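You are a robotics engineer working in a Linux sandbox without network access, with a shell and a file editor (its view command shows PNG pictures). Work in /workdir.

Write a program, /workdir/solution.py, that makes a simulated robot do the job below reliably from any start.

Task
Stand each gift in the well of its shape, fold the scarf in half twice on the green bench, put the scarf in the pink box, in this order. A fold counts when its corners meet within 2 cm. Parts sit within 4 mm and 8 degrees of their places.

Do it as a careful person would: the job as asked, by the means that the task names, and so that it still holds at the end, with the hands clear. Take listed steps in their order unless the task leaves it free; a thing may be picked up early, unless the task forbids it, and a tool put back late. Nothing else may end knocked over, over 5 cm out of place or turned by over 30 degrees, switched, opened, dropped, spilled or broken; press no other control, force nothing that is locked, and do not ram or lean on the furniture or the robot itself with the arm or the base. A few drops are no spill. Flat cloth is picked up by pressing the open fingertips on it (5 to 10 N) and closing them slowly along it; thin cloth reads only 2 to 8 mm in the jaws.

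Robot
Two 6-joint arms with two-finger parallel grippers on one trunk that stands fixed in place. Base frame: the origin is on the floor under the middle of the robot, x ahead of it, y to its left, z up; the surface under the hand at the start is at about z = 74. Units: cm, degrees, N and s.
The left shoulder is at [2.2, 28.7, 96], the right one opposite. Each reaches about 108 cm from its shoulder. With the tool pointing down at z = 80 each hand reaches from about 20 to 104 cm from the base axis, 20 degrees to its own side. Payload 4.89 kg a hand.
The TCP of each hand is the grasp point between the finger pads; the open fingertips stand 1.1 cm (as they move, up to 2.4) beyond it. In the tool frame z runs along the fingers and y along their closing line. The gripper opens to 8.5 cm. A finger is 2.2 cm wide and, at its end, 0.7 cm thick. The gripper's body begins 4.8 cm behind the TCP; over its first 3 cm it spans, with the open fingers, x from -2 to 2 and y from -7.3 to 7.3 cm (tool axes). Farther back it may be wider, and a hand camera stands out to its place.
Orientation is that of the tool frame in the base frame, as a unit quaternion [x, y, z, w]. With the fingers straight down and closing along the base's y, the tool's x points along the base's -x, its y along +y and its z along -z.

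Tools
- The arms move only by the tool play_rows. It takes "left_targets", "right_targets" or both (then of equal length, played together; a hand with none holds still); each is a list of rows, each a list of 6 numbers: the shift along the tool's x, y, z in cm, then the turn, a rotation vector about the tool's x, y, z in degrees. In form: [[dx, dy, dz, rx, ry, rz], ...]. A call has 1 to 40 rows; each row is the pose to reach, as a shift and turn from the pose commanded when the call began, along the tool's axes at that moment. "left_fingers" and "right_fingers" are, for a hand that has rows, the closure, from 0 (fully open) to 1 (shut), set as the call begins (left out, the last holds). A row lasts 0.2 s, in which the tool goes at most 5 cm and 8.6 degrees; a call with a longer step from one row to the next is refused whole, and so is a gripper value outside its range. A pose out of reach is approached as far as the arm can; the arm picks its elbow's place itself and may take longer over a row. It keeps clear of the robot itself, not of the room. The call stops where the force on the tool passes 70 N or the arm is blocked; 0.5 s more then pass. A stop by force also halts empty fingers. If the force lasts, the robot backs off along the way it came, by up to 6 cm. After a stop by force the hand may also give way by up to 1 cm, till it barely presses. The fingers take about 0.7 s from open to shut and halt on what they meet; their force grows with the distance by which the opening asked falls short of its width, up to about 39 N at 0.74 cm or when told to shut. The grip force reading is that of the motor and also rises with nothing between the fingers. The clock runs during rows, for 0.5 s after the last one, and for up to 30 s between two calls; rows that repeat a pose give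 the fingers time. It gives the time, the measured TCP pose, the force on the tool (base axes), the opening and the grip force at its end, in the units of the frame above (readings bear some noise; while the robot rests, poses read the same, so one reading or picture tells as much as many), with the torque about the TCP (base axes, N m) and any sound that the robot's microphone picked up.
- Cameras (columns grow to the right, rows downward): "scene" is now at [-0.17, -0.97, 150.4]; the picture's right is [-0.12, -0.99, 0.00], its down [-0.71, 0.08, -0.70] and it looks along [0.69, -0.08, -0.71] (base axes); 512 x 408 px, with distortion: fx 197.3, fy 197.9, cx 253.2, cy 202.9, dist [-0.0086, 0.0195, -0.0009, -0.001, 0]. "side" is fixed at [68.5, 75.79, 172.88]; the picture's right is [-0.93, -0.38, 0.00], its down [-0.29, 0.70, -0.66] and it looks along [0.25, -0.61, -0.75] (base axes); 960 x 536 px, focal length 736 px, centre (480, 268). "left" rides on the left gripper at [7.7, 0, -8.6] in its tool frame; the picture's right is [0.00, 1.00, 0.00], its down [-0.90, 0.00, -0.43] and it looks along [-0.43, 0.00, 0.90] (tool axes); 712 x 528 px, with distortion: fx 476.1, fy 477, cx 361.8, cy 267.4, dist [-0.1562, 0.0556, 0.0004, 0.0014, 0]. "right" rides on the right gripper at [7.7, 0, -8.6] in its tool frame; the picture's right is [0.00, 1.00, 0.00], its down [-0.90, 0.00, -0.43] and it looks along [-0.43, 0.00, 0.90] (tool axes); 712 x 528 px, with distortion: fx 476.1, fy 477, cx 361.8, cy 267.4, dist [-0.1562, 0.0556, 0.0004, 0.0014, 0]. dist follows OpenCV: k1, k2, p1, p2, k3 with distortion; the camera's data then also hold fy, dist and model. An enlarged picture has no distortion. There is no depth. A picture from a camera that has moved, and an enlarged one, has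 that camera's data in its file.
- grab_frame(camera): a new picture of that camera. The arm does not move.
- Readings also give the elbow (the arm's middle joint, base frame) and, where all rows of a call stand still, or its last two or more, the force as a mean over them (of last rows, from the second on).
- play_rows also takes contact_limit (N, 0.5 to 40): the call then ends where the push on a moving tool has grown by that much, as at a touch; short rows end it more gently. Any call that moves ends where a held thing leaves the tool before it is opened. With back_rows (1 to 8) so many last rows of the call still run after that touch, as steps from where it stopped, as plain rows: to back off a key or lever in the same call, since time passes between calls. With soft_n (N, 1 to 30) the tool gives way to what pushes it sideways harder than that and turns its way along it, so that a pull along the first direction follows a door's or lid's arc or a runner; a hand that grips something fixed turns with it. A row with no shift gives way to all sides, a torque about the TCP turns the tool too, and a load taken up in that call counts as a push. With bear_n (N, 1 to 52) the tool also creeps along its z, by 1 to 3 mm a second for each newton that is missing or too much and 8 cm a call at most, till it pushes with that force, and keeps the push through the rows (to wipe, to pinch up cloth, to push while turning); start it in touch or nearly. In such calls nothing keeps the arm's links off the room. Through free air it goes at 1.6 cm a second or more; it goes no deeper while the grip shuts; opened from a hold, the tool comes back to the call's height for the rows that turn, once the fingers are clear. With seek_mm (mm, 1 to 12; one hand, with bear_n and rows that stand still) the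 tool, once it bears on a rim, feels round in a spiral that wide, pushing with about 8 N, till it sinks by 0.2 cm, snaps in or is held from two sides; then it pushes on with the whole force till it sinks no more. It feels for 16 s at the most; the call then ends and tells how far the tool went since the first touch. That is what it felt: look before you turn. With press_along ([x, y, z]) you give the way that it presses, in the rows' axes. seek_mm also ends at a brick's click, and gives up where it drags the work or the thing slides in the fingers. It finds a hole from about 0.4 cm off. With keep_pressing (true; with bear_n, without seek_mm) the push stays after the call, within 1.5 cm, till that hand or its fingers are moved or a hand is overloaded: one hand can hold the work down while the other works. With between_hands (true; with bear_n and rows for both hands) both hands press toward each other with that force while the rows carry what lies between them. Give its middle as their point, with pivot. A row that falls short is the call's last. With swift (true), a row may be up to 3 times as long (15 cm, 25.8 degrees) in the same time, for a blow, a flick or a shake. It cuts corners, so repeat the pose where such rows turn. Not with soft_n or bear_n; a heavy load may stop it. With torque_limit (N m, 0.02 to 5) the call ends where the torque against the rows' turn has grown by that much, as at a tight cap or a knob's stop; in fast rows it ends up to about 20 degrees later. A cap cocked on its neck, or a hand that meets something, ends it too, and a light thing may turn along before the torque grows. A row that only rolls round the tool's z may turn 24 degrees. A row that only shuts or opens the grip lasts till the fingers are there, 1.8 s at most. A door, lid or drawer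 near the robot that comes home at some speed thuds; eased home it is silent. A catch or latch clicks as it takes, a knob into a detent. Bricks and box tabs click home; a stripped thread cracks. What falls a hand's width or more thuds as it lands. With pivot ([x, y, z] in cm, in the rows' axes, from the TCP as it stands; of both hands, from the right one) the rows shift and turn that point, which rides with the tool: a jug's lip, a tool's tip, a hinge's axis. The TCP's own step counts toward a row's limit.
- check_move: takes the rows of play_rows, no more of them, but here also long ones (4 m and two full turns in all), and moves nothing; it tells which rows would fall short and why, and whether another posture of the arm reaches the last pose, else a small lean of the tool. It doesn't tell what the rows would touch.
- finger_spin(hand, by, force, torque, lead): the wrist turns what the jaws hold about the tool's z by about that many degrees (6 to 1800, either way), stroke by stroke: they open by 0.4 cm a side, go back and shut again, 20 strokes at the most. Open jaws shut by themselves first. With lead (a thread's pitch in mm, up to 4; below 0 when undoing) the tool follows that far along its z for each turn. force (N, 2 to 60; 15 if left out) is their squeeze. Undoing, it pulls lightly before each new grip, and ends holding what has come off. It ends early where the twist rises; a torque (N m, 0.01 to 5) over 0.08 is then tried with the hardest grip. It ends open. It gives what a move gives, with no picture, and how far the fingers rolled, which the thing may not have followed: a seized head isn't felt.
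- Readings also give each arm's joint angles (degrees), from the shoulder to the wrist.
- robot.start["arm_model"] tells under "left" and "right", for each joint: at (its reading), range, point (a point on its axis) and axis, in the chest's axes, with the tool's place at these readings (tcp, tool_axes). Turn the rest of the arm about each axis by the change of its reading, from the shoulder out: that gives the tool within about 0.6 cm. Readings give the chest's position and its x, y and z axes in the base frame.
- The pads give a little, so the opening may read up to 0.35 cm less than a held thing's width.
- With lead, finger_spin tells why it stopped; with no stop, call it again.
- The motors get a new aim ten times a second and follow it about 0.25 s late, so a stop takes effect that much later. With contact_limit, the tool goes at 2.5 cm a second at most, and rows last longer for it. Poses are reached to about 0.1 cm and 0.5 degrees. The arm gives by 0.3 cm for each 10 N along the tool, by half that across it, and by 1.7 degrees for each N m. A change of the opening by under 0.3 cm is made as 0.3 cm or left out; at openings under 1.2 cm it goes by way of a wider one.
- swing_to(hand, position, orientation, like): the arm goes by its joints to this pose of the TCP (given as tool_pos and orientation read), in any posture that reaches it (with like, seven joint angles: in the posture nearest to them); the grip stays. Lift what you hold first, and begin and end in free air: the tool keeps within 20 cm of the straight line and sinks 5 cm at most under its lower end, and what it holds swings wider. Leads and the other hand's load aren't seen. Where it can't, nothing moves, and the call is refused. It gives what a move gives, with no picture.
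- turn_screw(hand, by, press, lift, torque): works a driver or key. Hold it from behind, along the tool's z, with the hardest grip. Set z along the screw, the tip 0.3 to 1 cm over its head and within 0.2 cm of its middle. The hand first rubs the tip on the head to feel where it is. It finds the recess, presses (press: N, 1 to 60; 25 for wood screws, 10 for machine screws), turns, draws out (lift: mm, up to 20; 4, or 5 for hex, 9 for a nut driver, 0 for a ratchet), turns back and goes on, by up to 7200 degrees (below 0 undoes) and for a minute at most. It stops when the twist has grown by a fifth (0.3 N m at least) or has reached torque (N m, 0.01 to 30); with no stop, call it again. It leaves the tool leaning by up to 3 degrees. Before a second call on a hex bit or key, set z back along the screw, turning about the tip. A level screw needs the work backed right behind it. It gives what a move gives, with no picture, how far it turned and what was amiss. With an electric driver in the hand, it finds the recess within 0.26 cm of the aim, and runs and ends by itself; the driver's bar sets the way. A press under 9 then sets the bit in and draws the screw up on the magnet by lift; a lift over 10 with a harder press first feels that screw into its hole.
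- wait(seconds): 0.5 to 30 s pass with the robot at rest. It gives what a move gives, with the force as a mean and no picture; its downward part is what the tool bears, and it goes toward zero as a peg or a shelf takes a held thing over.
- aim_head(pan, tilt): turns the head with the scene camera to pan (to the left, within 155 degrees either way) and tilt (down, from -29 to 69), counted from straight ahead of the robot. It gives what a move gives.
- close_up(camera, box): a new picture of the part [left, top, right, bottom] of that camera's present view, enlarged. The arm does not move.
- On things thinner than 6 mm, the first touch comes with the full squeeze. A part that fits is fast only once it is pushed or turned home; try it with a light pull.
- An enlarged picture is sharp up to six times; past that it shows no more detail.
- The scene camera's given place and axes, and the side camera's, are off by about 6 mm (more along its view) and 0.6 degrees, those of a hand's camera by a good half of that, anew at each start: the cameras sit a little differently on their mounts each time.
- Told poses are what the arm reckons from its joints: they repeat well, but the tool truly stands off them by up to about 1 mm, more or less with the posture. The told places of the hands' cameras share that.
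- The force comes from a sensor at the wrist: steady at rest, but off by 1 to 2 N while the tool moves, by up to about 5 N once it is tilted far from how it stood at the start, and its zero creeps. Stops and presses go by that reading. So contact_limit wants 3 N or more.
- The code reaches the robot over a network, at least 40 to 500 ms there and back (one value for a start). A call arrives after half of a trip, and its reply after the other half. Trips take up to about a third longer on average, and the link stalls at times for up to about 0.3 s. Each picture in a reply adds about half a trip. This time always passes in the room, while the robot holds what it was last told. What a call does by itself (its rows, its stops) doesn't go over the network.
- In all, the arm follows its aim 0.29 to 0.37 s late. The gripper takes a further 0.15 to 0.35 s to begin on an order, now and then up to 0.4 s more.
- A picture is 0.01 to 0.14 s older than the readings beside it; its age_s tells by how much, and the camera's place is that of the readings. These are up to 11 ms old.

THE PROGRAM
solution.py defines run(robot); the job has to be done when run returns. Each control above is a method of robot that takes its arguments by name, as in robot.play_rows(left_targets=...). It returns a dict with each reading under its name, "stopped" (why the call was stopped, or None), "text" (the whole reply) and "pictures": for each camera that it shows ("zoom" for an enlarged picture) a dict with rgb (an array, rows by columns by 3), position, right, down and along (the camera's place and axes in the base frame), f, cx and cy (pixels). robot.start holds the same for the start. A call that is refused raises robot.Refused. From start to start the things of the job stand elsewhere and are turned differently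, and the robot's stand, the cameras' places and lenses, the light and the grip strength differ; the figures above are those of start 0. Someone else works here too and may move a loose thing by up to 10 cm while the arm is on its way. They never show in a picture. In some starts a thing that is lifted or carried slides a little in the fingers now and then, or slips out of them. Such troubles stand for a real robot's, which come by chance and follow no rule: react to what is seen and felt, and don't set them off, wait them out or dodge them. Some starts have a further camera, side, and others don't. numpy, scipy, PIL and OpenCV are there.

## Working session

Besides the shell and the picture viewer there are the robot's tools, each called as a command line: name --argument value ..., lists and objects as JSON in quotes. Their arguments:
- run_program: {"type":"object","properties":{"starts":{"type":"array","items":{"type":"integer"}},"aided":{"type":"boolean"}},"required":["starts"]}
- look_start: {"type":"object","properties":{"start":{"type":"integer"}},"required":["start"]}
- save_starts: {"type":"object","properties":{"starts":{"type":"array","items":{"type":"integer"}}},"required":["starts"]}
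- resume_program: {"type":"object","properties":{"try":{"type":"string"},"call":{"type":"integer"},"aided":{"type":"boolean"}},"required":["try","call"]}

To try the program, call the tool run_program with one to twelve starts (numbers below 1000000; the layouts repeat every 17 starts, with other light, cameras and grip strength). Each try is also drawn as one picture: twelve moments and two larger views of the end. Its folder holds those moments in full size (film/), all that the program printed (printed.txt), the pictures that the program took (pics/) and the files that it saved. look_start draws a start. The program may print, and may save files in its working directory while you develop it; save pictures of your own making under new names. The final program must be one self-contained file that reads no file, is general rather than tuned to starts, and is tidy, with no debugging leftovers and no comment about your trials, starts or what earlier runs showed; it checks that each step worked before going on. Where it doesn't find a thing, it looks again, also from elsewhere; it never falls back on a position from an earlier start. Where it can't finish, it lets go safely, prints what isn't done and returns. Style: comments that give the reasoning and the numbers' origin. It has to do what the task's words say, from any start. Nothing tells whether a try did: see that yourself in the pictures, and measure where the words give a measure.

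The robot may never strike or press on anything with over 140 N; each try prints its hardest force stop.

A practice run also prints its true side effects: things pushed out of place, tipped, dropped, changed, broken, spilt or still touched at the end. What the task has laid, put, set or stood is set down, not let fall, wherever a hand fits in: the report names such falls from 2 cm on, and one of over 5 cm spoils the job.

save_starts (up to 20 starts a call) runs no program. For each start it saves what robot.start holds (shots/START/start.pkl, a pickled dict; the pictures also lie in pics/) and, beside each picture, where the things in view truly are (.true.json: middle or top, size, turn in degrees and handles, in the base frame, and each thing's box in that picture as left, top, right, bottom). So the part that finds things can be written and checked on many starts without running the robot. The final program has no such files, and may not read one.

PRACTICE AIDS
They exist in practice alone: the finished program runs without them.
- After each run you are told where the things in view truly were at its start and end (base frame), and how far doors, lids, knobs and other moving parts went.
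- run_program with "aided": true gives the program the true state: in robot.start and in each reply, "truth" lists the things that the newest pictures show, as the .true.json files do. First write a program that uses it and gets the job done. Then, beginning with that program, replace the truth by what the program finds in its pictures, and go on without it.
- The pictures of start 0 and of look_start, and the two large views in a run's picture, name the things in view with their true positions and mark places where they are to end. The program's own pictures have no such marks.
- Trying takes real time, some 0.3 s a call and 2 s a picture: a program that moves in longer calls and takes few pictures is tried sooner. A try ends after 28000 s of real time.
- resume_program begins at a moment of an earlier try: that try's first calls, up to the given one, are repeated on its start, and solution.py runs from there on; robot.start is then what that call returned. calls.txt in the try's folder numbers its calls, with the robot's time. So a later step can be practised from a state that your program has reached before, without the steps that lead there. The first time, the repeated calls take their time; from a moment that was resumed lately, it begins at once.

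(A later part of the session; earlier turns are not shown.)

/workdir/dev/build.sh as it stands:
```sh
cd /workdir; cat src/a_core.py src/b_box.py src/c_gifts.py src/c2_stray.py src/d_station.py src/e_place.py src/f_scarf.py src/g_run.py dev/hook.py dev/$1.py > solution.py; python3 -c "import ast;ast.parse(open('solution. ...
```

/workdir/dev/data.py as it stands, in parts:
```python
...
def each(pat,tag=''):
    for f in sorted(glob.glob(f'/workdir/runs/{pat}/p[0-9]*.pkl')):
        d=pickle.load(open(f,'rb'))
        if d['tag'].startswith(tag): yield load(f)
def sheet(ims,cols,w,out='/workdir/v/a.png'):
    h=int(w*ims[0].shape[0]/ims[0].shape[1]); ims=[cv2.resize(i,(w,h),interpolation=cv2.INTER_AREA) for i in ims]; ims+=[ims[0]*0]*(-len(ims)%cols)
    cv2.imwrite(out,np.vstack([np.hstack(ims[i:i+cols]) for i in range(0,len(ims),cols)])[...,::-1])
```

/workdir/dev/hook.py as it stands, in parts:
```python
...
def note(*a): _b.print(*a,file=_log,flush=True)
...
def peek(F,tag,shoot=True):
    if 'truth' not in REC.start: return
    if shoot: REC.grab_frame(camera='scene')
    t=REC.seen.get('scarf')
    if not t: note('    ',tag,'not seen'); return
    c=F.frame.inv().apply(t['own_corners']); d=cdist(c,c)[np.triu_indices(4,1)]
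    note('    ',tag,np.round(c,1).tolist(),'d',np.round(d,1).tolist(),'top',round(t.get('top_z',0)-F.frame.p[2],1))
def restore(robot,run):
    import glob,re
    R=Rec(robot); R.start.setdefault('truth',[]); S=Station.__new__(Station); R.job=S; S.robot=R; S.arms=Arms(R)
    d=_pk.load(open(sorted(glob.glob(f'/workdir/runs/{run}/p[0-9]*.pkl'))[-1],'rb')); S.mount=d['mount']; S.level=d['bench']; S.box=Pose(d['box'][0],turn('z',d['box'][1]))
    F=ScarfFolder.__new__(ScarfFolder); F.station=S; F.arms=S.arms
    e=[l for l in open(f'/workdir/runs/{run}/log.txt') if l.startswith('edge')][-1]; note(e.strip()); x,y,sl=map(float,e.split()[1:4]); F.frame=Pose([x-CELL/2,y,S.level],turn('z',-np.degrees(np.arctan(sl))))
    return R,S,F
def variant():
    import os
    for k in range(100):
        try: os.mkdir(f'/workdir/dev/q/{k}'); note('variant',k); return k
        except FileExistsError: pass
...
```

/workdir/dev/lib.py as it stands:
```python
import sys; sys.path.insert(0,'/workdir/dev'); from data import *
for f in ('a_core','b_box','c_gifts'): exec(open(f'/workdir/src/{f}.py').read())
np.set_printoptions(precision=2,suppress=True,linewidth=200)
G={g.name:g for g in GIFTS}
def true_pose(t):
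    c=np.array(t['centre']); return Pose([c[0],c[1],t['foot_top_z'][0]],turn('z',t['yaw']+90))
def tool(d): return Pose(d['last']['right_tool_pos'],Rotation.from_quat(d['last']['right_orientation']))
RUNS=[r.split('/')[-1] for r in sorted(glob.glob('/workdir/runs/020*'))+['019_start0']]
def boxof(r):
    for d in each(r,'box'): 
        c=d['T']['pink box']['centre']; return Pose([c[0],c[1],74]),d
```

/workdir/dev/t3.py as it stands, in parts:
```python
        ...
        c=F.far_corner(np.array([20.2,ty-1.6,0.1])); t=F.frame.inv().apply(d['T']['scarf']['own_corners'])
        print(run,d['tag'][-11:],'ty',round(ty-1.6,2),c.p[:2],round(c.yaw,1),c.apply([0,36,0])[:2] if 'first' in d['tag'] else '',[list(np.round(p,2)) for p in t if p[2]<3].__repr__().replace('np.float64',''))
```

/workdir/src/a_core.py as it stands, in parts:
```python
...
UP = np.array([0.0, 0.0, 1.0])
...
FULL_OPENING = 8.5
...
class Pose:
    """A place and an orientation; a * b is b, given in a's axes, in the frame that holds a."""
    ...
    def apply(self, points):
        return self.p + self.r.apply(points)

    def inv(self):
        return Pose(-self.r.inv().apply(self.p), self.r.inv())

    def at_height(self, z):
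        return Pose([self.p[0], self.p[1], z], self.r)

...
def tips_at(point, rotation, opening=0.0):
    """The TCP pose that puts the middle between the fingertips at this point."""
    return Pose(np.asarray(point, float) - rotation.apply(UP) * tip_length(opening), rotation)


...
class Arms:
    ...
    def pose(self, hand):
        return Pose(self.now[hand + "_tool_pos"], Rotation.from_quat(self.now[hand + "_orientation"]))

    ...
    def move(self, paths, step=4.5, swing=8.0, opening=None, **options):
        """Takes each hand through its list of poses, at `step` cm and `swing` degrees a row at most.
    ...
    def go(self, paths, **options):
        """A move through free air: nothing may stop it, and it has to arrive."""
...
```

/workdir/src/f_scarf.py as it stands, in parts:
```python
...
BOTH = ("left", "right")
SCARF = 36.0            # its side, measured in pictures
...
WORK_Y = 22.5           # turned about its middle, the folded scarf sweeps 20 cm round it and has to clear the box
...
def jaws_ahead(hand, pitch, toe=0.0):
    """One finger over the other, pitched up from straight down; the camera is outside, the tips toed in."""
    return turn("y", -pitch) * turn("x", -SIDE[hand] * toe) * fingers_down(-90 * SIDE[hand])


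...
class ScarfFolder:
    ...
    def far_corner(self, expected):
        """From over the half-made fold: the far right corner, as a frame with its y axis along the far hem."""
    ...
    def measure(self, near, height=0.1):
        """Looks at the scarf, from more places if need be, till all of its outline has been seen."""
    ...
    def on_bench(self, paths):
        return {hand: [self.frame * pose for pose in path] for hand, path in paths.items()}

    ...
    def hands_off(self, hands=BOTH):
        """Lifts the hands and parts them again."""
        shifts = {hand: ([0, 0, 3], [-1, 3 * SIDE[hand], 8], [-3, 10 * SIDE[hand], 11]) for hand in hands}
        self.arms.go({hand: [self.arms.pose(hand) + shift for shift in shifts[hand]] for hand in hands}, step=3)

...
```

View /workdir/v/a.png

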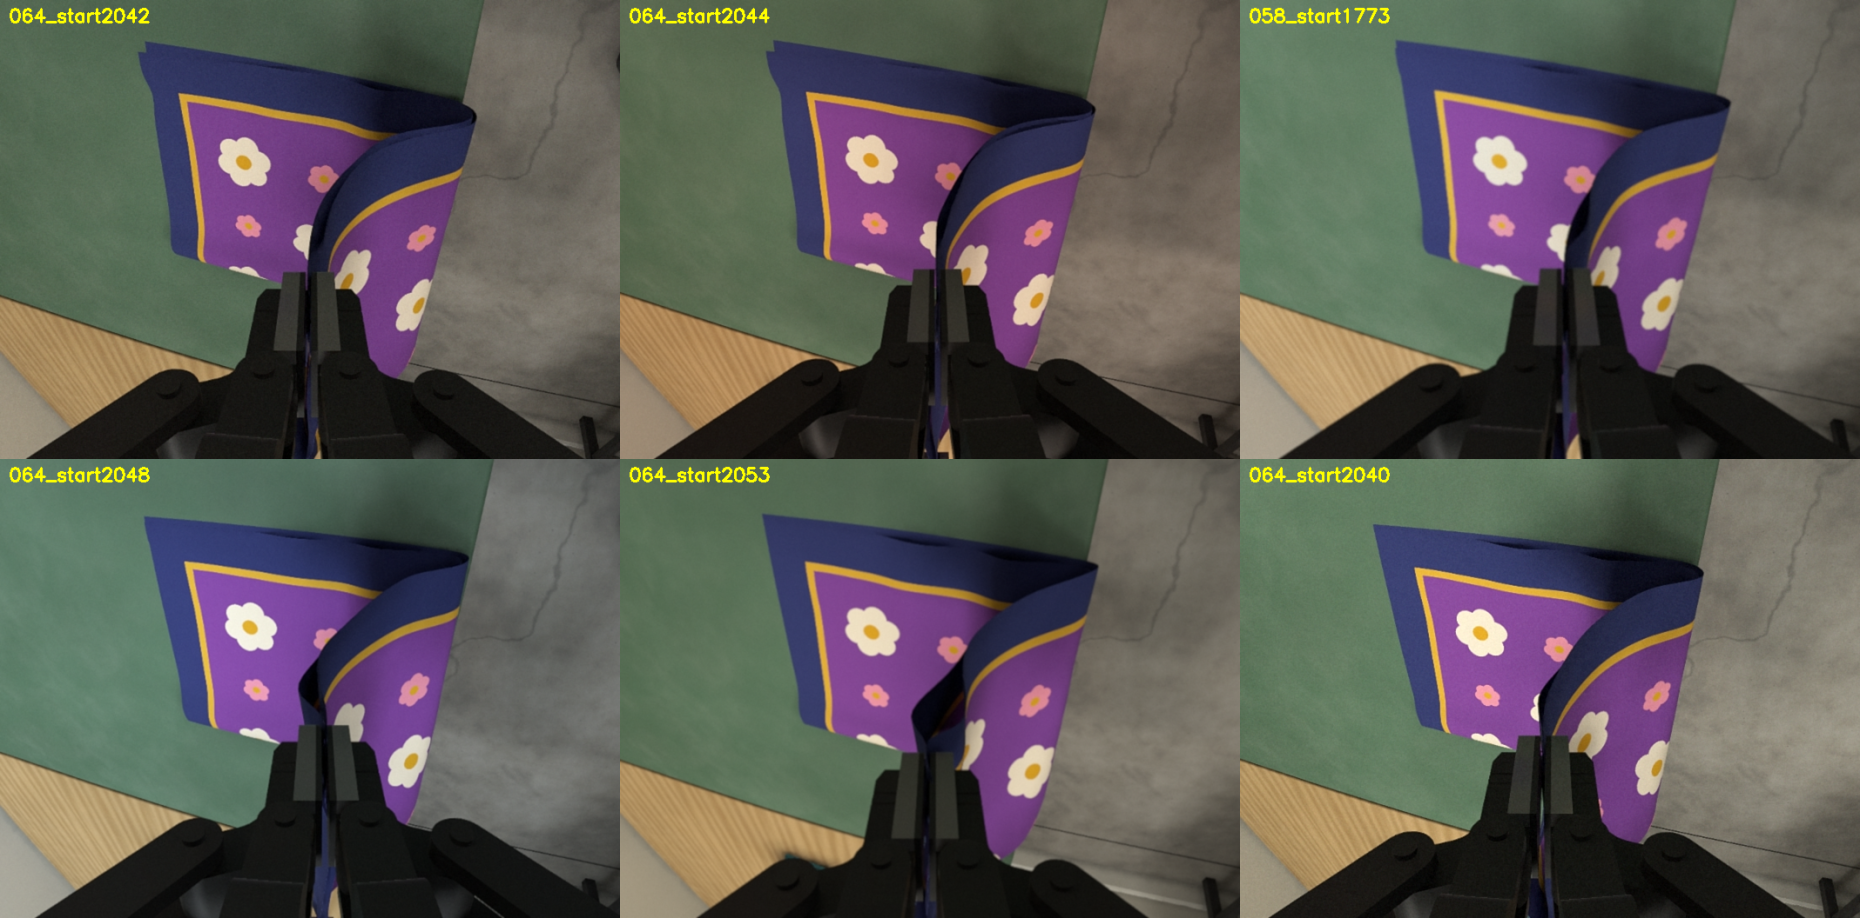

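```bash
cd /workdir && cat > dev/g15.py <<'E'
def run(robot):
    R,S,F=restore(robot,'064_start2042'); S.arms.asked={'left':0,'right':0}
    self=F; bite,toe,short=1.35,15,2.45
    spots={'left':(-2.77+bite,30.92-1.6),'right':(-2.62+bite,13.38+1.6)}
    side = spots["right"][1] - 1.6
    def follow(origin, way, step):
        paths = {hand: [origin * tips_at([x, spots[hand][1] - side, z], jaws_ahead(hand, pitch, toe)) for x, z, pitch in way] for hand in BOTH}
        self.arms.go(self.on_bench(paths), step=step)
    out=[(-12.5,6.5,18),(-10.3,5.6,18),(-8,5,18)][variant()]
    follow(Pose([0, side, 0]), [(-3.2, 1.2, 42), out, out], 1.5)
    peek(self,'out')
    far = Pose([SCARF - bite - np.hypot(*out[:2]) - 0.25, side, 0])
    follow(far + [-SCARF / 2, 0, 0], [(-13.3, 8, 18), (-9.1, 11.6, 18), (-3.8, 13.5, 18), (2, 13.5, 16), (2, 13.5, 16)], 2)
    far = self.far_corner(far.p + 0.1 * UP).at_height(0)
    peek(self, "top", False)
    end = (-short, 3.1, -8)
    follow(far, [(-11.6, 11.7, 5), (-7.6, 9, 0), (-5, 6, -5), (-1 - short, 4.2, -8), end, end], 2)
    peek(self, "over")
    self.arms.move({hand: [self.arms.pose(hand)] * 4 for hand in BOTH}, opening=FULL_OPENING)
    self.hands_off()
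    self.measure(np.array([11, WORK_Y, 0]))
E
rm -rf dev/q; mkdir dev/q; sh dev/build.sh g15; sed -n 270,278p runs/064_start2042/calls.txt
```

```text
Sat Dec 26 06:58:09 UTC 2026
270 405.9 s grab_frame
271 407.5 s play_rows
272 407.7 s grab_frame
273 409.5 s play_rows
274 409.7 s grab_frame
275 412.6 s play_rows
276 415.7 s play_rows
277 415.9 s grab_frame
278 419.4 s play_rows
```

resume_program --try "064_start2042" --call 274 --aided true

```text
start 2042: the program ran to its end; ended at 433 s after 12 calls; force stops 0; side effects: none; picture: runs/066_start2042/film.png
truly, at the start (base frame, cm): ring box middle [65.0, -48.8, 75.5], turned -170.0 degrees; scent bottle middle [80.0, -67.4, 76.2], turned -59.0 degrees; pill box middle [66.0, -25.0, 75.2], turned -168.0 degrees; lipstick case middle [61.2, -33.4, 77.2], turned 146.0 degrees; scarf ring middle [66.1, -18.8, 75.2], turned -141.0 degrees; brooch box middle [64.8, -70.1, 75.4], turned -99.0 degrees; locket box middle [67.5, -59.5, 75.3], turned 179.0 degrees; scarf middle [82.0, 6.3, 74.1], its own corners [[61.7, 21.1, 74.0], [66.6, -13.7, 74.0], [102.3, -8.7, 74.0], [97.3, 26.4, 74.0]], 100% lying open; green bench top [92.7, -32.5, 74.0], turned -90.0 degrees; pink box top [84.0, -32.5, 74.4], turned -90.0 degrees
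truly, at the end (base frame, cm): ring box middle [92.7, -47.7, 76.7], turned -180.0 degrees; scent bottle middle [89.9, -53.2, 77.3], turned -89.0 degrees; pill box middle [87.0, -47.8, 76.4], turned -168.0 degrees; lipstick case middle [84.0, -53.2, 78.4], turned -180.0 degrees; scarf ring middle [81.0, -47.7, 76.4], turned -141.0 degrees; brooch box middle [78.2, -53.2, 76.5], turned 151.0 degrees; locket box middle [75.3, -47.8, 76.5], turned 89.0 degrees; scarf middle [68.7, 0.8, 74.5], its own corners [[77.3, -7.5, 74.1], [76.2, -8.4, 74.1], [76.3, -8.5, 74.1], [76.2, -8.4, 74.0]], 25% lying open; green bench top [92.7, -32.5, 74.0], turned -90.0 degrees; pink box top [84.0, -32.5, 74.4], turned -90.0 degrees; folded teal t-shirt middle [78.6, 48.0, 79.2], turned -91.0 degrees; folded teal t-shirt middle [79.3, 47.4, 77.1], turned -89.0 degrees; folded teal t-shirt middle [79.2, 47.7, 75.0], turned -89.0 degrees
truly, parts that move: ink pad lid turns from 0 (shut) to 175 (open) degrees: -0 at the start, -0 to -0 on the way, -0 at the end
```

resume_program --try "064_start2042" --call 274 --aided true

```text
start 2042: the program ran to its end; ended at 432 s after 12 calls; force stops 0; side effects: none; picture: runs/067_start2042/film.png
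truly, at the start (base frame, cm): ring box middle [65.0, -48.8, 75.5], turned -170.0 degrees; scent bottle middle [80.0, -67.4, 76.2], turned -59.0 degrees; pill box middle [66.0, -25.0, 75.2], turned -168.0 degrees; lipstick case middle [61.2, -33.4, 77.2], turned 146.0 degrees; scarf ring middle [66.1, -18.8, 75.2], turned -141.0 degrees; brooch box middle [64.8, -70.1, 75.4], turned -99.0 degrees; locket box middle [67.5, -59.5, 75.3], turned 179.0 degrees; scarf middle [82.0, 6.3, 74.1], its own corners [[61.7, 21.1, 74.0], [66.6, -13.7, 74.0], [102.3, -8.7, 74.0], [97.3, 26.4, 74.0]], 100% lying open; green bench top [92.7, -32.5, 74.0], turned -90.0 degrees; pink box top [84.0, -32.5, 74.4], turned -90.0 degrees
truly, at the end (base frame, cm): ring box middle [92.7, -47.7, 76.7], turned -180.0 degrees; scent bottle middle [89.9, -53.2, 77.3], turned -89.0 degrees; pill box middle [87.0, -47.8, 76.4], turned -168.0 degrees; lipstick case middle [84.0, -53.2, 78.4], turned -180.0 degrees; scarf ring middle [81.0, -47.7, 76.4], turned -141.0 degrees; brooch box middle [78.2, -53.2, 76.5], turned 151.0 degrees; locket box middle [75.3, -47.8, 76.5], turned 89.0 degrees; scarf middle [71.3, 0.8, 74.5], its own corners [[79.9, -7.5, 74.1], [78.9, -8.3, 74.1], [79.0, -8.4, 74.5], [78.9, -8.4, 74.0]], 25% lying open; green bench top [92.7, -32.5, 74.0], turned -90.0 degrees; pink box top [84.0, -32.5, 74.4], turned -90.0 degrees; folded teal t-shirt middle [78.6, 48.0, 79.2], turned -91.0 degrees; folded teal t-shirt middle [79.3, 47.4, 77.1], turned -89.0 degrees; folded teal t-shirt middle [79.2, 47.7, 75.0], turned -89.0 degrees
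```

resume_program --try "064_start2042" --call 274 --aided true

```text
start 2042: the program ran to its end; ended at 435 s after 15 calls; force stops 0; side effects: none; picture: runs/068_start2042/film.png
truly, at the start (base frame, cm): ring box middle [65.0, -48.8, 75.5], turned -170.0 degrees; scent bottle middle [80.0, -67.4, 76.2], turned -59.0 degrees; pill box middle [66.0, -25.0, 75.2], turned -168.0 degrees; lipstick case middle [61.2, -33.4, 77.2], turned 146.0 degrees; scarf ring middle [66.1, -18.8, 75.2], turned -141.0 degrees; brooch box middle [64.8, -70.1, 75.4], turned -99.0 degrees; locket box middle [67.5, -59.5, 75.3], turned 179.0 degrees; scarf middle [82.0, 6.3, 74.1], its own corners [[61.7, 21.1, 74.0], [66.6, -13.7, 74.0], [102.3, -8.7, 74.0], [97.3, 26.4, 74.0]], 100% lying open; green bench top [92.7, -32.5, 74.0], turned -90.0 degrees; pink box top [84.0, -32.5, 74.4], turned -90.0 degrees
truly, at the end (base frame, cm): ring box middle [92.7, -47.7, 76.7], turned -180.0 degrees; scent bottle middle [89.9, -53.2, 77.3], turned -89.0 degrees; pill box middle [87.0, -47.8, 76.4], turned -168.0 degrees; lipstick case middle [84.0, -53.2, 78.4], turned -180.0 degrees; scarf ring middle [81.0, -47.7, 76.4], turned -141.0 degrees; brooch box middle [78.2, -53.2, 76.5], turned 151.0 degrees; locket box middle [75.3, -47.8, 76.5], turned 89.0 degrees; scarf middle [73.9, 1.0, 74.5], its own corners [[82.6, -7.5, 74.1], [81.4, -8.1, 74.1], [81.6, -8.1, 74.1], [81.4, -8.4, 74.0]], 25% lying open; green bench top [92.7, -32.5, 74.0], turned -90.0 degrees; pink box top [84.0, -32.5, 74.4], turned -90.0 degrees; folded teal t-shirt middle [78.6, 48.0, 79.2], turned -91.0 degrees; folded teal t-shirt middle [79.3, 47.4, 77.1], turned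 -89.0 degrees; folded teal t-shirt middle [79.2, 47.7, 75.0], turned -89.0 degrees
```

```bash
cd /workdir; for r in runs/06[678]*; do echo == $r; cat $r/log.txt | sed 's/np.float64//g; s/array//g' | cut -c1-170; done
```

```text
== runs/066_start2042
edge 57.612686200458256 -20.122530685153798 0.0
variant 0
     out [[19.5, 12.4, 0.1], [-12.8, 13.5, 7.6], [-12.9, 13.4, 7.8], [18.9, 11.7, 0.0]] d [33.2, 33.3, 0.9, 0.2, 32.6, 32.8] top 7.9
  far corner [20.31 13.38  0.1 ] [18.86 13.38  0.1 ] -6.2824920881613835 11.571091954023023
     top [[19.3, 12.3, 0.1], [4.0, 13.5, 14.5], [4.0, 13.5, 14.7], [18.7, 11.7, 0.0]] d [21.0, 21.2, 0.9, 0.2, 20.7, 20.9] top 14.7
     over [[19.8, 12.6, 0.1], [16.5, 12.0, 4.1], [16.5, 11.9, 4.4], [18.7, 11.7, 0.0]] d [5.2, 5.5, 1.4, 0.3, 4.7, 4.9] top 4.5
  piece [11.54 21.23] -4.1 17.81 18.08 near [ 3.85 30.79] [ 2.07 12.94] views 1
     true [[19.8, 12.6, 0.1], [18.7, 11.7, 0.1], [18.8, 11.6, 0.1], [18.7, 11.7, 0.0]] d [1.4, 1.4, 1.4, 0.1, 0.1, 0.2] top 3.7
== runs/067_start2042
edge 57.612686200458256 -20.122530685153798 0.0
variant 1
     out [[22.2, 12.4, 0.1], [-10.7, 13.5, 6.6], [-10.7, 13.4, 6.8], [21.5, 11.8, 0.0]] d [33.6, 33.6, 0.9, 0.2, 32.9, 32.9] top 6.9
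  far corner [22.68 13.38  0.1 ] [21.55 13.38  0.1 ] -5.710593137499644 11.680000000000033
     top [[22.0, 12.4, 0.1], [6.5, 13.4, 14.5], [6.4, 13.4, 14.7], [21.4, 11.7, 0.0]] d [21.2, 21.4, 0.9, 0.2, 20.9, 21.1] top 14.7
     over [[22.4, 12.6, 0.1], [19.1, 12.0, 4.1], [19.2, 11.9, 4.4], [21.4, 11.7, 0.0]] d [5.2, 5.4, 1.3, 0.3, 4.7, 4.9] top 4.5
  piece [14.13 21.24] -3.9 17.66 18.08 near [ 6.37 30.48] [ 4.79 12.93] views 1
     true [[22.4, 12.6, 0.1], [21.4, 11.8, 0.1], [21.5, 11.7, 0.5], [21.4, 11.7, 0.0]] d [1.3, 1.3, 1.3, 0.4, 0.1, 0.5] top 3.5
== runs/068_start2042
edge 57.612686200458256 -20.122530685153798 0.0
variant 2
     out [[24.6, 12.4, 0.1], [-8.3, 13.5, 6.0], [-8.4, 13.4, 6.2], [24.0, 11.9, 0.0]] d [33.4, 33.6, 0.8, 0.2, 32.9, 33.0] top 6.2
  far corner [24.97 13.38  0.1 ] [24.01 13.38  0.1 ] -5.710593137499644 11.777549019607878
     top [[24.5, 12.4, 0.1], [8.7, 13.4, 14.6], [8.6, 13.4, 14.8], [23.9, 11.8, 0.0]] d [21.5, 21.7, 0.9, 0.2, 21.1, 21.3] top 14.8
     over [[25.1, 12.6, 0.1], [21.6, 12.1, 4.0], [21.6, 12.1, 4.3], [23.9, 11.7, 0.0]] d [5.3, 5.5, 1.5, 0.3, 4.6, 4.9] top 4.4
  piece [16.61 21.21] -2.6 17.74 18.08 near [ 8.57 30.43] [ 7.43 13.03] views 2
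     true [[25.1, 12.6, 0.1], [23.9, 12.0, 0.1], [24.1, 12.0, 0.1], [23.9, 11.7, 0.0]] d [1.3, 1.2, 1.5, 0.2, 0.3, 0.4] top 3.0
```

```bash
cd /workdir && python3 - <<'E'
s=open('dev/g15.py').read()
s=s[:s.index("    out=[")]+'''    def shots():
        for c in ('left','right'): R.grab_frame(camera=c)
        peek(self,'pk'); note([ (np.round(self.frame.inv().apply(self.arms.pose(h).p),2), self.arms.now[h+'_wrist_force']) for h in BOTH])
    shots()
    follow(Pose([0, side, 0]), [(-3.2, 1.2, 42)]*2, 1.5); shots()
    follow(Pose([0, side, 0]), [(-8, 4, 30)]*2, 1.5); shots()
'''
open('dev/g16.py','w').write(s)
E
sh dev/build.sh g16
```

```text
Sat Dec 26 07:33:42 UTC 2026
```

resume_program --try "064_start2042" --call 274 --aided true

```text
start 2042: the program ran to its end; ended at 415 s after 11 calls; force stops 0; side effects: scarf is still touched; picture: runs/069_start2042/film.png
truly, at the start (base frame, cm): ring box middle [65.0, -48.8, 75.5], turned -170.0 degrees; scent bottle middle [80.0, -67.4, 76.2], turned -59.0 degrees; pill box middle [66.0, -25.0, 75.2], turned -168.0 degrees; lipstick case middle [61.2, -33.4, 77.2], turned 146.0 degrees; scarf ring middle [66.1, -18.8, 75.2], turned -141.0 degrees; brooch box middle [64.8, -70.1, 75.4], turned -99.0 degrees; locket box middle [67.5, -59.5, 75.3], turned 179.0 degrees; scarf middle [82.0, 6.3, 74.1], its own corners [[61.7, 21.1, 74.0], [66.6, -13.7, 74.0], [102.3, -8.7, 74.0], [97.3, 26.4, 74.0]], 100% lying open; green bench top [92.7, -32.5, 74.0], turned -90.0 degrees; pink box top [84.0, -32.5, 74.4], turned -90.0 degrees
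truly, at the end (base frame, cm): ring box middle [92.7, -47.7, 76.7], turned -180.0 degrees; scent bottle middle [89.9, -53.2, 77.3], turned -89.0 degrees; pill box middle [87.0, -47.8, 76.4], turned -168.0 degrees; lipstick case middle [84.0, -53.2, 78.4], turned -180.0 degrees; scarf ring middle [81.0, -47.7, 76.4], turned -141.0 degrees; brooch box middle [78.2, -53.2, 76.5], turned 151.0 degrees; locket box middle [75.3, -47.8, 76.5], turned 89.0 degrees; scarf middle [65.1, 1.4, 74.7], its own corners [[82.7, -7.4, 74.1], [49.0, -6.6, 78.9], [48.9, -6.7, 79.1], [82.1, -8.1, 74.0]], 49% lying open; green bench top [92.7, -32.5, 74.0], turned -90.0 degrees; pink box top [84.0, -32.5, 74.4], turned -90.0 degrees
```

```bash
cd /workdir; cat runs/069*/log.txt | sed 's/np.float64//g; s/array//g' | cut -c1-170; python3 - <<'E'
exec(open('/workdir/dev/lib.py').read())
L=[d['pic']['rgb'] for d in each('069_start2042','shots')]
sheet([cv2.resize(i[130:430,200:520],None,fx=2,fy=2) for i in L[0::2]+L[1::2]],3,600)
E
```

```text
edge 57.612686200458256 -20.122530685153798 0.0
     pk [[33.2, 13.7, 0.1], [-2.1, 13.5, 1.1], [-2.2, 13.4, 1.1], [33.1, 13.2, 0.0]] d [35.3, 35.4, 0.5, 0.1, 35.2, 35.3] top 1.3
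[(([-3.44, 30.03,  1.71]), [-2.0, -0.1, -2.1]), (([-3.13, 14.36,  1.76]), [2.1, -0.9, 1.0])]
     pk [[30.7, 12.9, 0.1], [-4.0, 13.5, 2.0], [-4.1, 13.4, 2.1], [30.2, 12.4, 0.0]] d [34.8, 34.9, 0.7, 0.2, 34.3, 34.4] top 2.3
[(([-4.77, 29.89,  2.97]), [-1.3, -0.4, -1.7]), (([-4.85, 14.34,  2.94]), [0.7, -0.6, -0.6])]
     pk [[25.2, 12.6, 0.1], [-8.5, 13.5, 4.9], [-8.6, 13.4, 5.1], [24.6, 12.0, 0.0]] d [34.1, 34.2, 0.9, 0.2, 33.5, 33.6] top 5.1
[(([-9.26, 29.93,  6.03]), [-0.7, -0.9, -1.5]), (([-9.11, 14.37,  6.03]), [0.8, -0.5, -0.9])]
```

View /workdir/v/a.png

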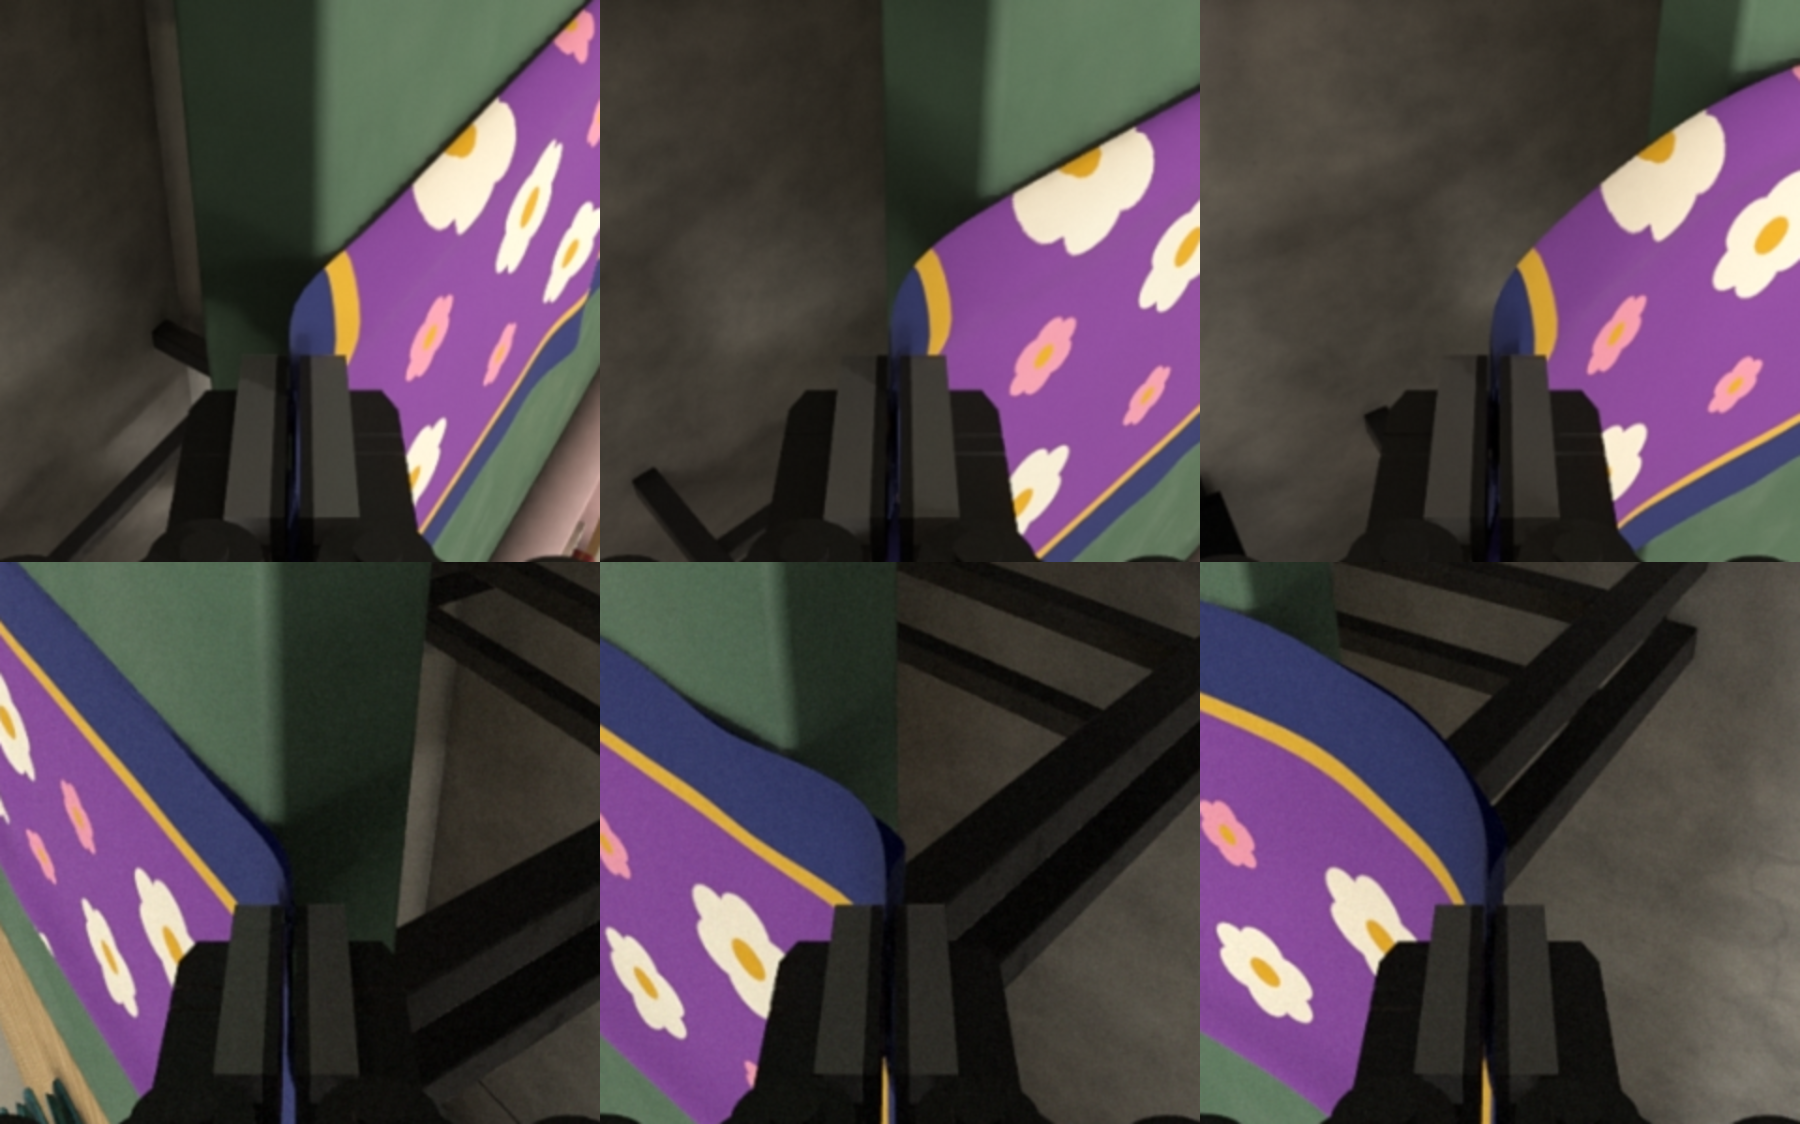

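```bash
cd /workdir && python3 - <<'E'
s=open('dev/g15.py').read()
s=s.replace('''    out=[(-12.5,6.5,18),(-10.3,5.6,18),(-8,5,18)][variant()]
    follow(Pose([0, side, 0]), [(-3.2, 1.2, 42), out, out], 1.5)
''','''    way=[[(-3.0,2.4,52), (-7,5.5,42), (-11,8,28)],[(-2.0,2.2,52), (-5,6,38), (-9,10,24)]][variant()]; out=way[-1]
    follow(Pose([0, side, 0]), way+[out], 1.5)
''').replace("[(-13.3, 8, 18), (-9.1","[(-9.1")
open('dev/g16.py','w').write(s)
E
rm -rf dev/q; mkdir dev/q; sh dev/build.sh g16
```

```text
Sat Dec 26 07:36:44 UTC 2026
```

resume_program --try "064_start2042" --call 274 --aided true

```text
start 2042: the program ran to its end; ended at 432 s after 12 calls; force stops 0; side effects: none; picture: runs/070_start2042/film.png
truly, at the start (base frame, cm): ring box middle [65.0, -48.8, 75.5], turned -170.0 degrees; scent bottle middle [80.0, -67.4, 76.2], turned -59.0 degrees; pill box middle [66.0, -25.0, 75.2], turned -168.0 degrees; lipstick case middle [61.2, -33.4, 77.2], turned 146.0 degrees; scarf ring middle [66.1, -18.8, 75.2], turned -141.0 degrees; brooch box middle [64.8, -70.1, 75.4], turned -99.0 degrees; locket box middle [67.5, -59.5, 75.3], turned 179.0 degrees; scarf middle [82.0, 6.3, 74.1], its own corners [[61.7, 21.1, 74.0], [66.6, -13.7, 74.0], [102.3, -8.7, 74.0], [97.3, 26.4, 74.0]], 100% lying open; green bench top [92.7, -32.5, 74.0], turned -90.0 degrees; pink box top [84.0, -32.5, 74.4], turned -90.0 degrees
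truly, at the end (base frame, cm): ring box middle [92.7, -47.7, 76.7], turned -180.0 degrees; scent bottle middle [89.9, -53.2, 77.3], turned -89.0 degrees; pill box middle [87.0, -47.8, 76.4], turned -168.0 degrees; lipstick case middle [84.0, -53.2, 78.4], turned -180.0 degrees; scarf ring middle [81.0, -47.7, 76.4], turned -141.0 degrees; brooch box middle [78.2, -53.2, 76.5], turned 151.0 degrees; locket box middle [75.3, -47.8, 76.5], turned 89.0 degrees; scarf middle [69.5, 0.8, 74.4], its own corners [[78.2, -7.5, 74.1], [77.0, -8.3, 74.1], [77.0, -8.5, 74.1], [77.5, -8.4, 74.0]], 26% lying open; green bench top [92.7, -32.5, 74.0], turned -90.0 degrees; pink box top [84.0, -32.5, 74.4], turned -90.0 degrees; folded teal t-shirt middle [78.6, 48.0, 79.2], turned -91.0 degrees; folded teal t-shirt middle [79.3, 47.4, 77.1], turned -89.0 degrees; folded teal t-shirt middle [79.2, 47.7, 75.0], turned -89.0 degrees
```

resume_program --try "064_start2042" --call 274 --aided true

```text
start 2042: the program ran to its end; ended at 432 s after 12 calls; force stops 0; side effects: none; picture: runs/071_start2042/film.png
truly, at the start (base frame, cm): ring box middle [65.0, -48.8, 75.5], turned -170.0 degrees; scent bottle middle [80.0, -67.4, 76.2], turned -59.0 degrees; pill box middle [66.0, -25.0, 75.2], turned -168.0 degrees; lipstick case middle [61.2, -33.4, 77.2], turned 146.0 degrees; scarf ring middle [66.1, -18.8, 75.2], turned -141.0 degrees; brooch box middle [64.8, -70.1, 75.4], turned -99.0 degrees; locket box middle [67.5, -59.5, 75.3], turned 179.0 degrees; scarf middle [82.0, 6.3, 74.1], its own corners [[61.7, 21.1, 74.0], [66.6, -13.7, 74.0], [102.3, -8.7, 74.0], [97.3, 26.4, 74.0]], 100% lying open; green bench top [92.7, -32.5, 74.0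], turned -90.0 degrees; pink box top [84.0, -32.5, 74.4], turned -90.0 degrees
truly, at the end (base frame, cm): ring box middle [92.7, -47.7, 76.7], turned -180.0 degrees; scent bottle middle [89.9, -53.2, 77.3], turned -89.0 degrees; pill box middle [87.0, -47.8, 76.4], turned -168.0 degrees; lipstick case middle [84.0, -53.2, 78.4], turned -180.0 degrees; scarf ring middle [81.0, -47.7, 76.4], turned -141.0 degrees; brooch box middle [78.2, -53.2, 76.5], turned 151.0 degrees; locket box middle [75.3, -47.8, 76.5], turned 89.0 degrees; scarf middle [70.4, 0.9, 74.5], its own corners [[79.1, -7.4, 74.1], [77.8, -8.3, 74.1], [78.0, -8.3, 74.1], [78.2, -8.4, 74.0]], 25% lying open; green bench top [92.7, -32.5, 74.0], turned -90.0 degrees; pink box top [84.0, -32.5, 74.4], turned -90.0 degrees; folded teal t-shirt middle [78.6, 48.0, 79.2], turned -91.0 degrees; folded teal t-shirt middle [79.3, 47.4, 77.1], turned -89.0 degrees; folded teal t-shirt middle [79.2, 47.7, 75.0], turned -89.0 degrees
```

```bash
cd /workdir; for r in runs/07[01]*; do echo == $r; cat $r/log.txt | sed 's/np.float64//g; s/array//g' | cut -c1-170; done
```

```text
== runs/070_start2042
edge 57.612686200458256 -20.122530685153798 0.0
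variant 0
     out [[20.4, 12.4, 0.1], [-11.5, 13.5, 9.0], [-11.6, 13.5, 9.2], [20.0, 11.7, 0.0]] d [33.1, 33.3, 0.8, 0.2, 32.8, 33.0] top 9.2
  far corner [20.8  13.38  0.1 ] [20.02 13.38  0.1 ] -4.455602833326316 11.655000000000033
     top [[20.3, 12.4, 0.1], [4.5, 13.5, 14.5], [4.4, 13.4, 14.7], [19.9, 11.7, 0.0]] d [21.4, 21.6, 0.8, 0.2, 21.2, 21.4] top 14.8
     over [[20.7, 12.6, 0.1], [17.7, 12.0, 4.1], [17.7, 11.9, 4.4], [20.0, 11.7, 0.0]] d [5.0, 5.3, 1.1, 0.3, 4.7, 5.0] top 4.6
  piece [12.26 21.2 ] -3.9 17.83 18.28 near [ 4.28 30.79] [ 2.84 12.78] views 1
     true [[20.7, 12.6, 0.1], [19.5, 11.8, 0.1], [19.5, 11.6, 0.1], [20.0, 11.7, 0.0]] d [1.4, 1.6, 1.1, 0.2, 0.5, 0.5] top 3.2
== runs/071_start2042
edge 57.612686200458256 -20.122530685153798 0.0
variant 1
     out [[21.3, 12.5, 0.1], [-9.5, 13.5, 11.0], [-9.6, 13.4, 11.2], [20.8, 11.8, 0.0]] d [32.7, 32.8, 0.9, 0.2, 32.3, 32.4] top 11.2
  far corner [20.95 13.38  0.1 ] [20.8  13.38  0.1 ] -4.763641690726177 11.769285714285749
     top [[21.2, 12.4, 0.1], [4.8, 13.6, 14.5], [4.7, 13.5, 14.7], [20.7, 11.7, 0.0]] d [21.9, 22.1, 0.9, 0.2, 21.6, 21.8] top 14.8
     over [[21.7, 12.7, 0.1], [18.4, 12.1, 4.1], [18.4, 12.0, 4.4], [20.8, 11.7, 0.0]] d [5.2, 5.5, 1.3, 0.3, 4.8, 5.0] top 4.5
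  piece [13.18 21.34] -3.4 17.94 18.24 near [ 5.31 30.91] [ 3.81 12.81] views 1
     true [[21.6, 12.7, 0.1], [20.3, 11.8, 0.1], [20.5, 11.8, 0.1], [20.7, 11.7, 0.0]] d [1.6, 1.4, 1.3, 0.2, 0.4, 0.2] top 3.3
```

```bash
cd /workdir; ls; wc -l src/*; cat dev/build.sh; cat dev/hook.py; cat dev/g3.py
```

```text
dev
pics
runs
shots
solution.py
src
start0
v
  273 src/a_core.py
   91 src/b_box.py
   75 src/c2_stray.py
  119 src/c_gifts.py
  135 src/d_station.py
  371 src/e_place.py
  328 src/f_scarf.py
   27 src/g_run.py
 1419 total
cd /workdir; cat src/a_core.py src/b_box.py src/c_gifts.py src/c2_stray.py src/d_station.py src/e_place.py src/f_scarf.py src/g_run.py dev/hook.py dev/$1.py > solution.py; python3 -c "import ast;ast.parse(open('solution.py').read())"; date


# ======================= development only
import pickle as _pk, builtins as _b
_log=open('log.txt','w')
def note(*a): _b.print(*a,file=_log,flush=True)
np.set_printoptions(precision=2,suppress=True,linewidth=200)
REC=None
def err(gift,pose):
    t=REC.truth.get(gift.name)
    if not t: return ''
    e=pose.apply([0,0,gift.height/2])-t['centre']
    return 'err %s tilt %s%s'%(e,t.get('tilt'),'' if gift.name in REC.seen else ' (old)')
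class Rec:
    def __init__(s,robot):
        global REC; REC=s
        s.r=robot; s.start=robot.start; s.Refused=robot.Refused; s.n=0; s.truth={t['name']:t for t in robot.start.get('truth',[]) if 'top' not in t}; s.seen={}; s.last=robot.start; s.k=0; s.job=None
    def __getattr__(s,name):
        f=getattr(s.r,name)
        def g(**kw):
            rep=f(**kw); s.n+=1
            if 'right_tool_pos' in rep and name!='check_move':
                s.last=rep
                if rep['stopped'] and 'as much as was asked' not in rep['stopped']: note('   STOP call',s.n,rep['clock'],rep['stopped'])
                x=[l for l in rep['text'].split('\n') if 'sound' in l or 'hear' in l or 'thud' in l]
                if x: note('   SOUND',s.n,x)
            if rep.get('pictures'):
                s.seen={t['name']:t for t in rep.get('truth',[]) if 'top' not in t}
                for n,t in s.seen.items():
                    o=s.truth.get(n)
                    if o and 'centre' in t and np.linalg.norm(np.subtract(o['centre'],t['centre']))>.6 and n in WELLS and t.get('foot_top_z',[99])[0]<74.1: note('   MOVED',n,o['centre'],t['centre'],t.get('tilt'),'call',s.n,'pic',s.k)
                s.truth.update(s.seen)
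                p=dict(list(rep['pictures'].values())[0]); p['rgb']=cv2.imencode('.png',p['rgb'][...,::-1])[1]
                import sys; fr=sys._getframe(1); chain=[]
                while fr and len(chain)<6: chain.append(fr.f_code.co_name); fr=fr.f_back
                j=s.job; b=getattr(j,'box',None)
                _pk.dump({'pic':p,'truth':rep.get('truth'),'call':s.n,'tag':' '.join(c for c in chain if c not in('look','look_at','run')),'last':{k:v for k,v in s.last.items() if k not in('pictures','truth','arm_model')},
                          'mount':getattr(j,'mount',None),'bench':getattr(j,'level',None),'box':b and (b.p,b.yaw)},open('p%03d.pkl'%s.k,'wb')); s.k+=1
            return rep
        return g
def peek(F,tag,shoot=True):
    if 'truth' not in REC.start: return
    if shoot: REC.grab_frame(camera='scene')
    t=REC.seen.get('scarf')
    if not t: note('    ',tag,'not seen'); return
    c=F.frame.inv().apply(t['own_corners']); d=cdist(c,c)[np.triu_indices(4,1)]
    note('    ',tag,np.round(c,1).tolist(),'d',np.round(d,1).tolist(),'top',round(t.get('top_z',0)-F.frame.p[2],1))
def restore(robot,run):
    import glob,re
    R=Rec(robot); R.start.setdefault('truth',[]); S=Station.__new__(Station); R.job=S; S.robot=R; S.arms=Arms(R)
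    d=_pk.load(open(sorted(glob.glob(f'/workdir/runs/{run}/p[0-9]*.pkl'))[-1],'rb')); S.mount=d['mount']; S.level=d['bench']; S.box=Pose(d['box'][0],turn('z',d['box'][1]))
    F=ScarfFolder.__new__(ScarfFolder); F.station=S; F.arms=S.arms
    e=[l for l in open(f'/workdir/runs/{run}/log.txt') if l.startswith('edge')][-1]; note(e.strip()); x,y,sl=map(float,e.split()[1:4]); F.frame=Pose([x-CELL/2,y,S.level],turn('z',-np.degrees(np.arctan(sl))))
    return R,S,F
def variant():
    import os
    for k in range(100):
        try: os.mkdir(f'/workdir/dev/q/{k}'); note('variant',k); return k
        except FileExistsError: pass
def gaps(F,tag):
    REC.grab_frame(camera='scene'); c=F.frame.inv().apply(REC.seen['scarf']['own_corners'])
    note('   gaps',tag,np.round(c[:3]-c[3],1).tolist(),'max',round(cdist(c,c).max(),1))
_run0=run
def _i(s,robot,_init=Station.__init__): _init(s,robot); robot.job=s
Station.__init__=_i
def run(robot): _run0(Rec(robot))
```

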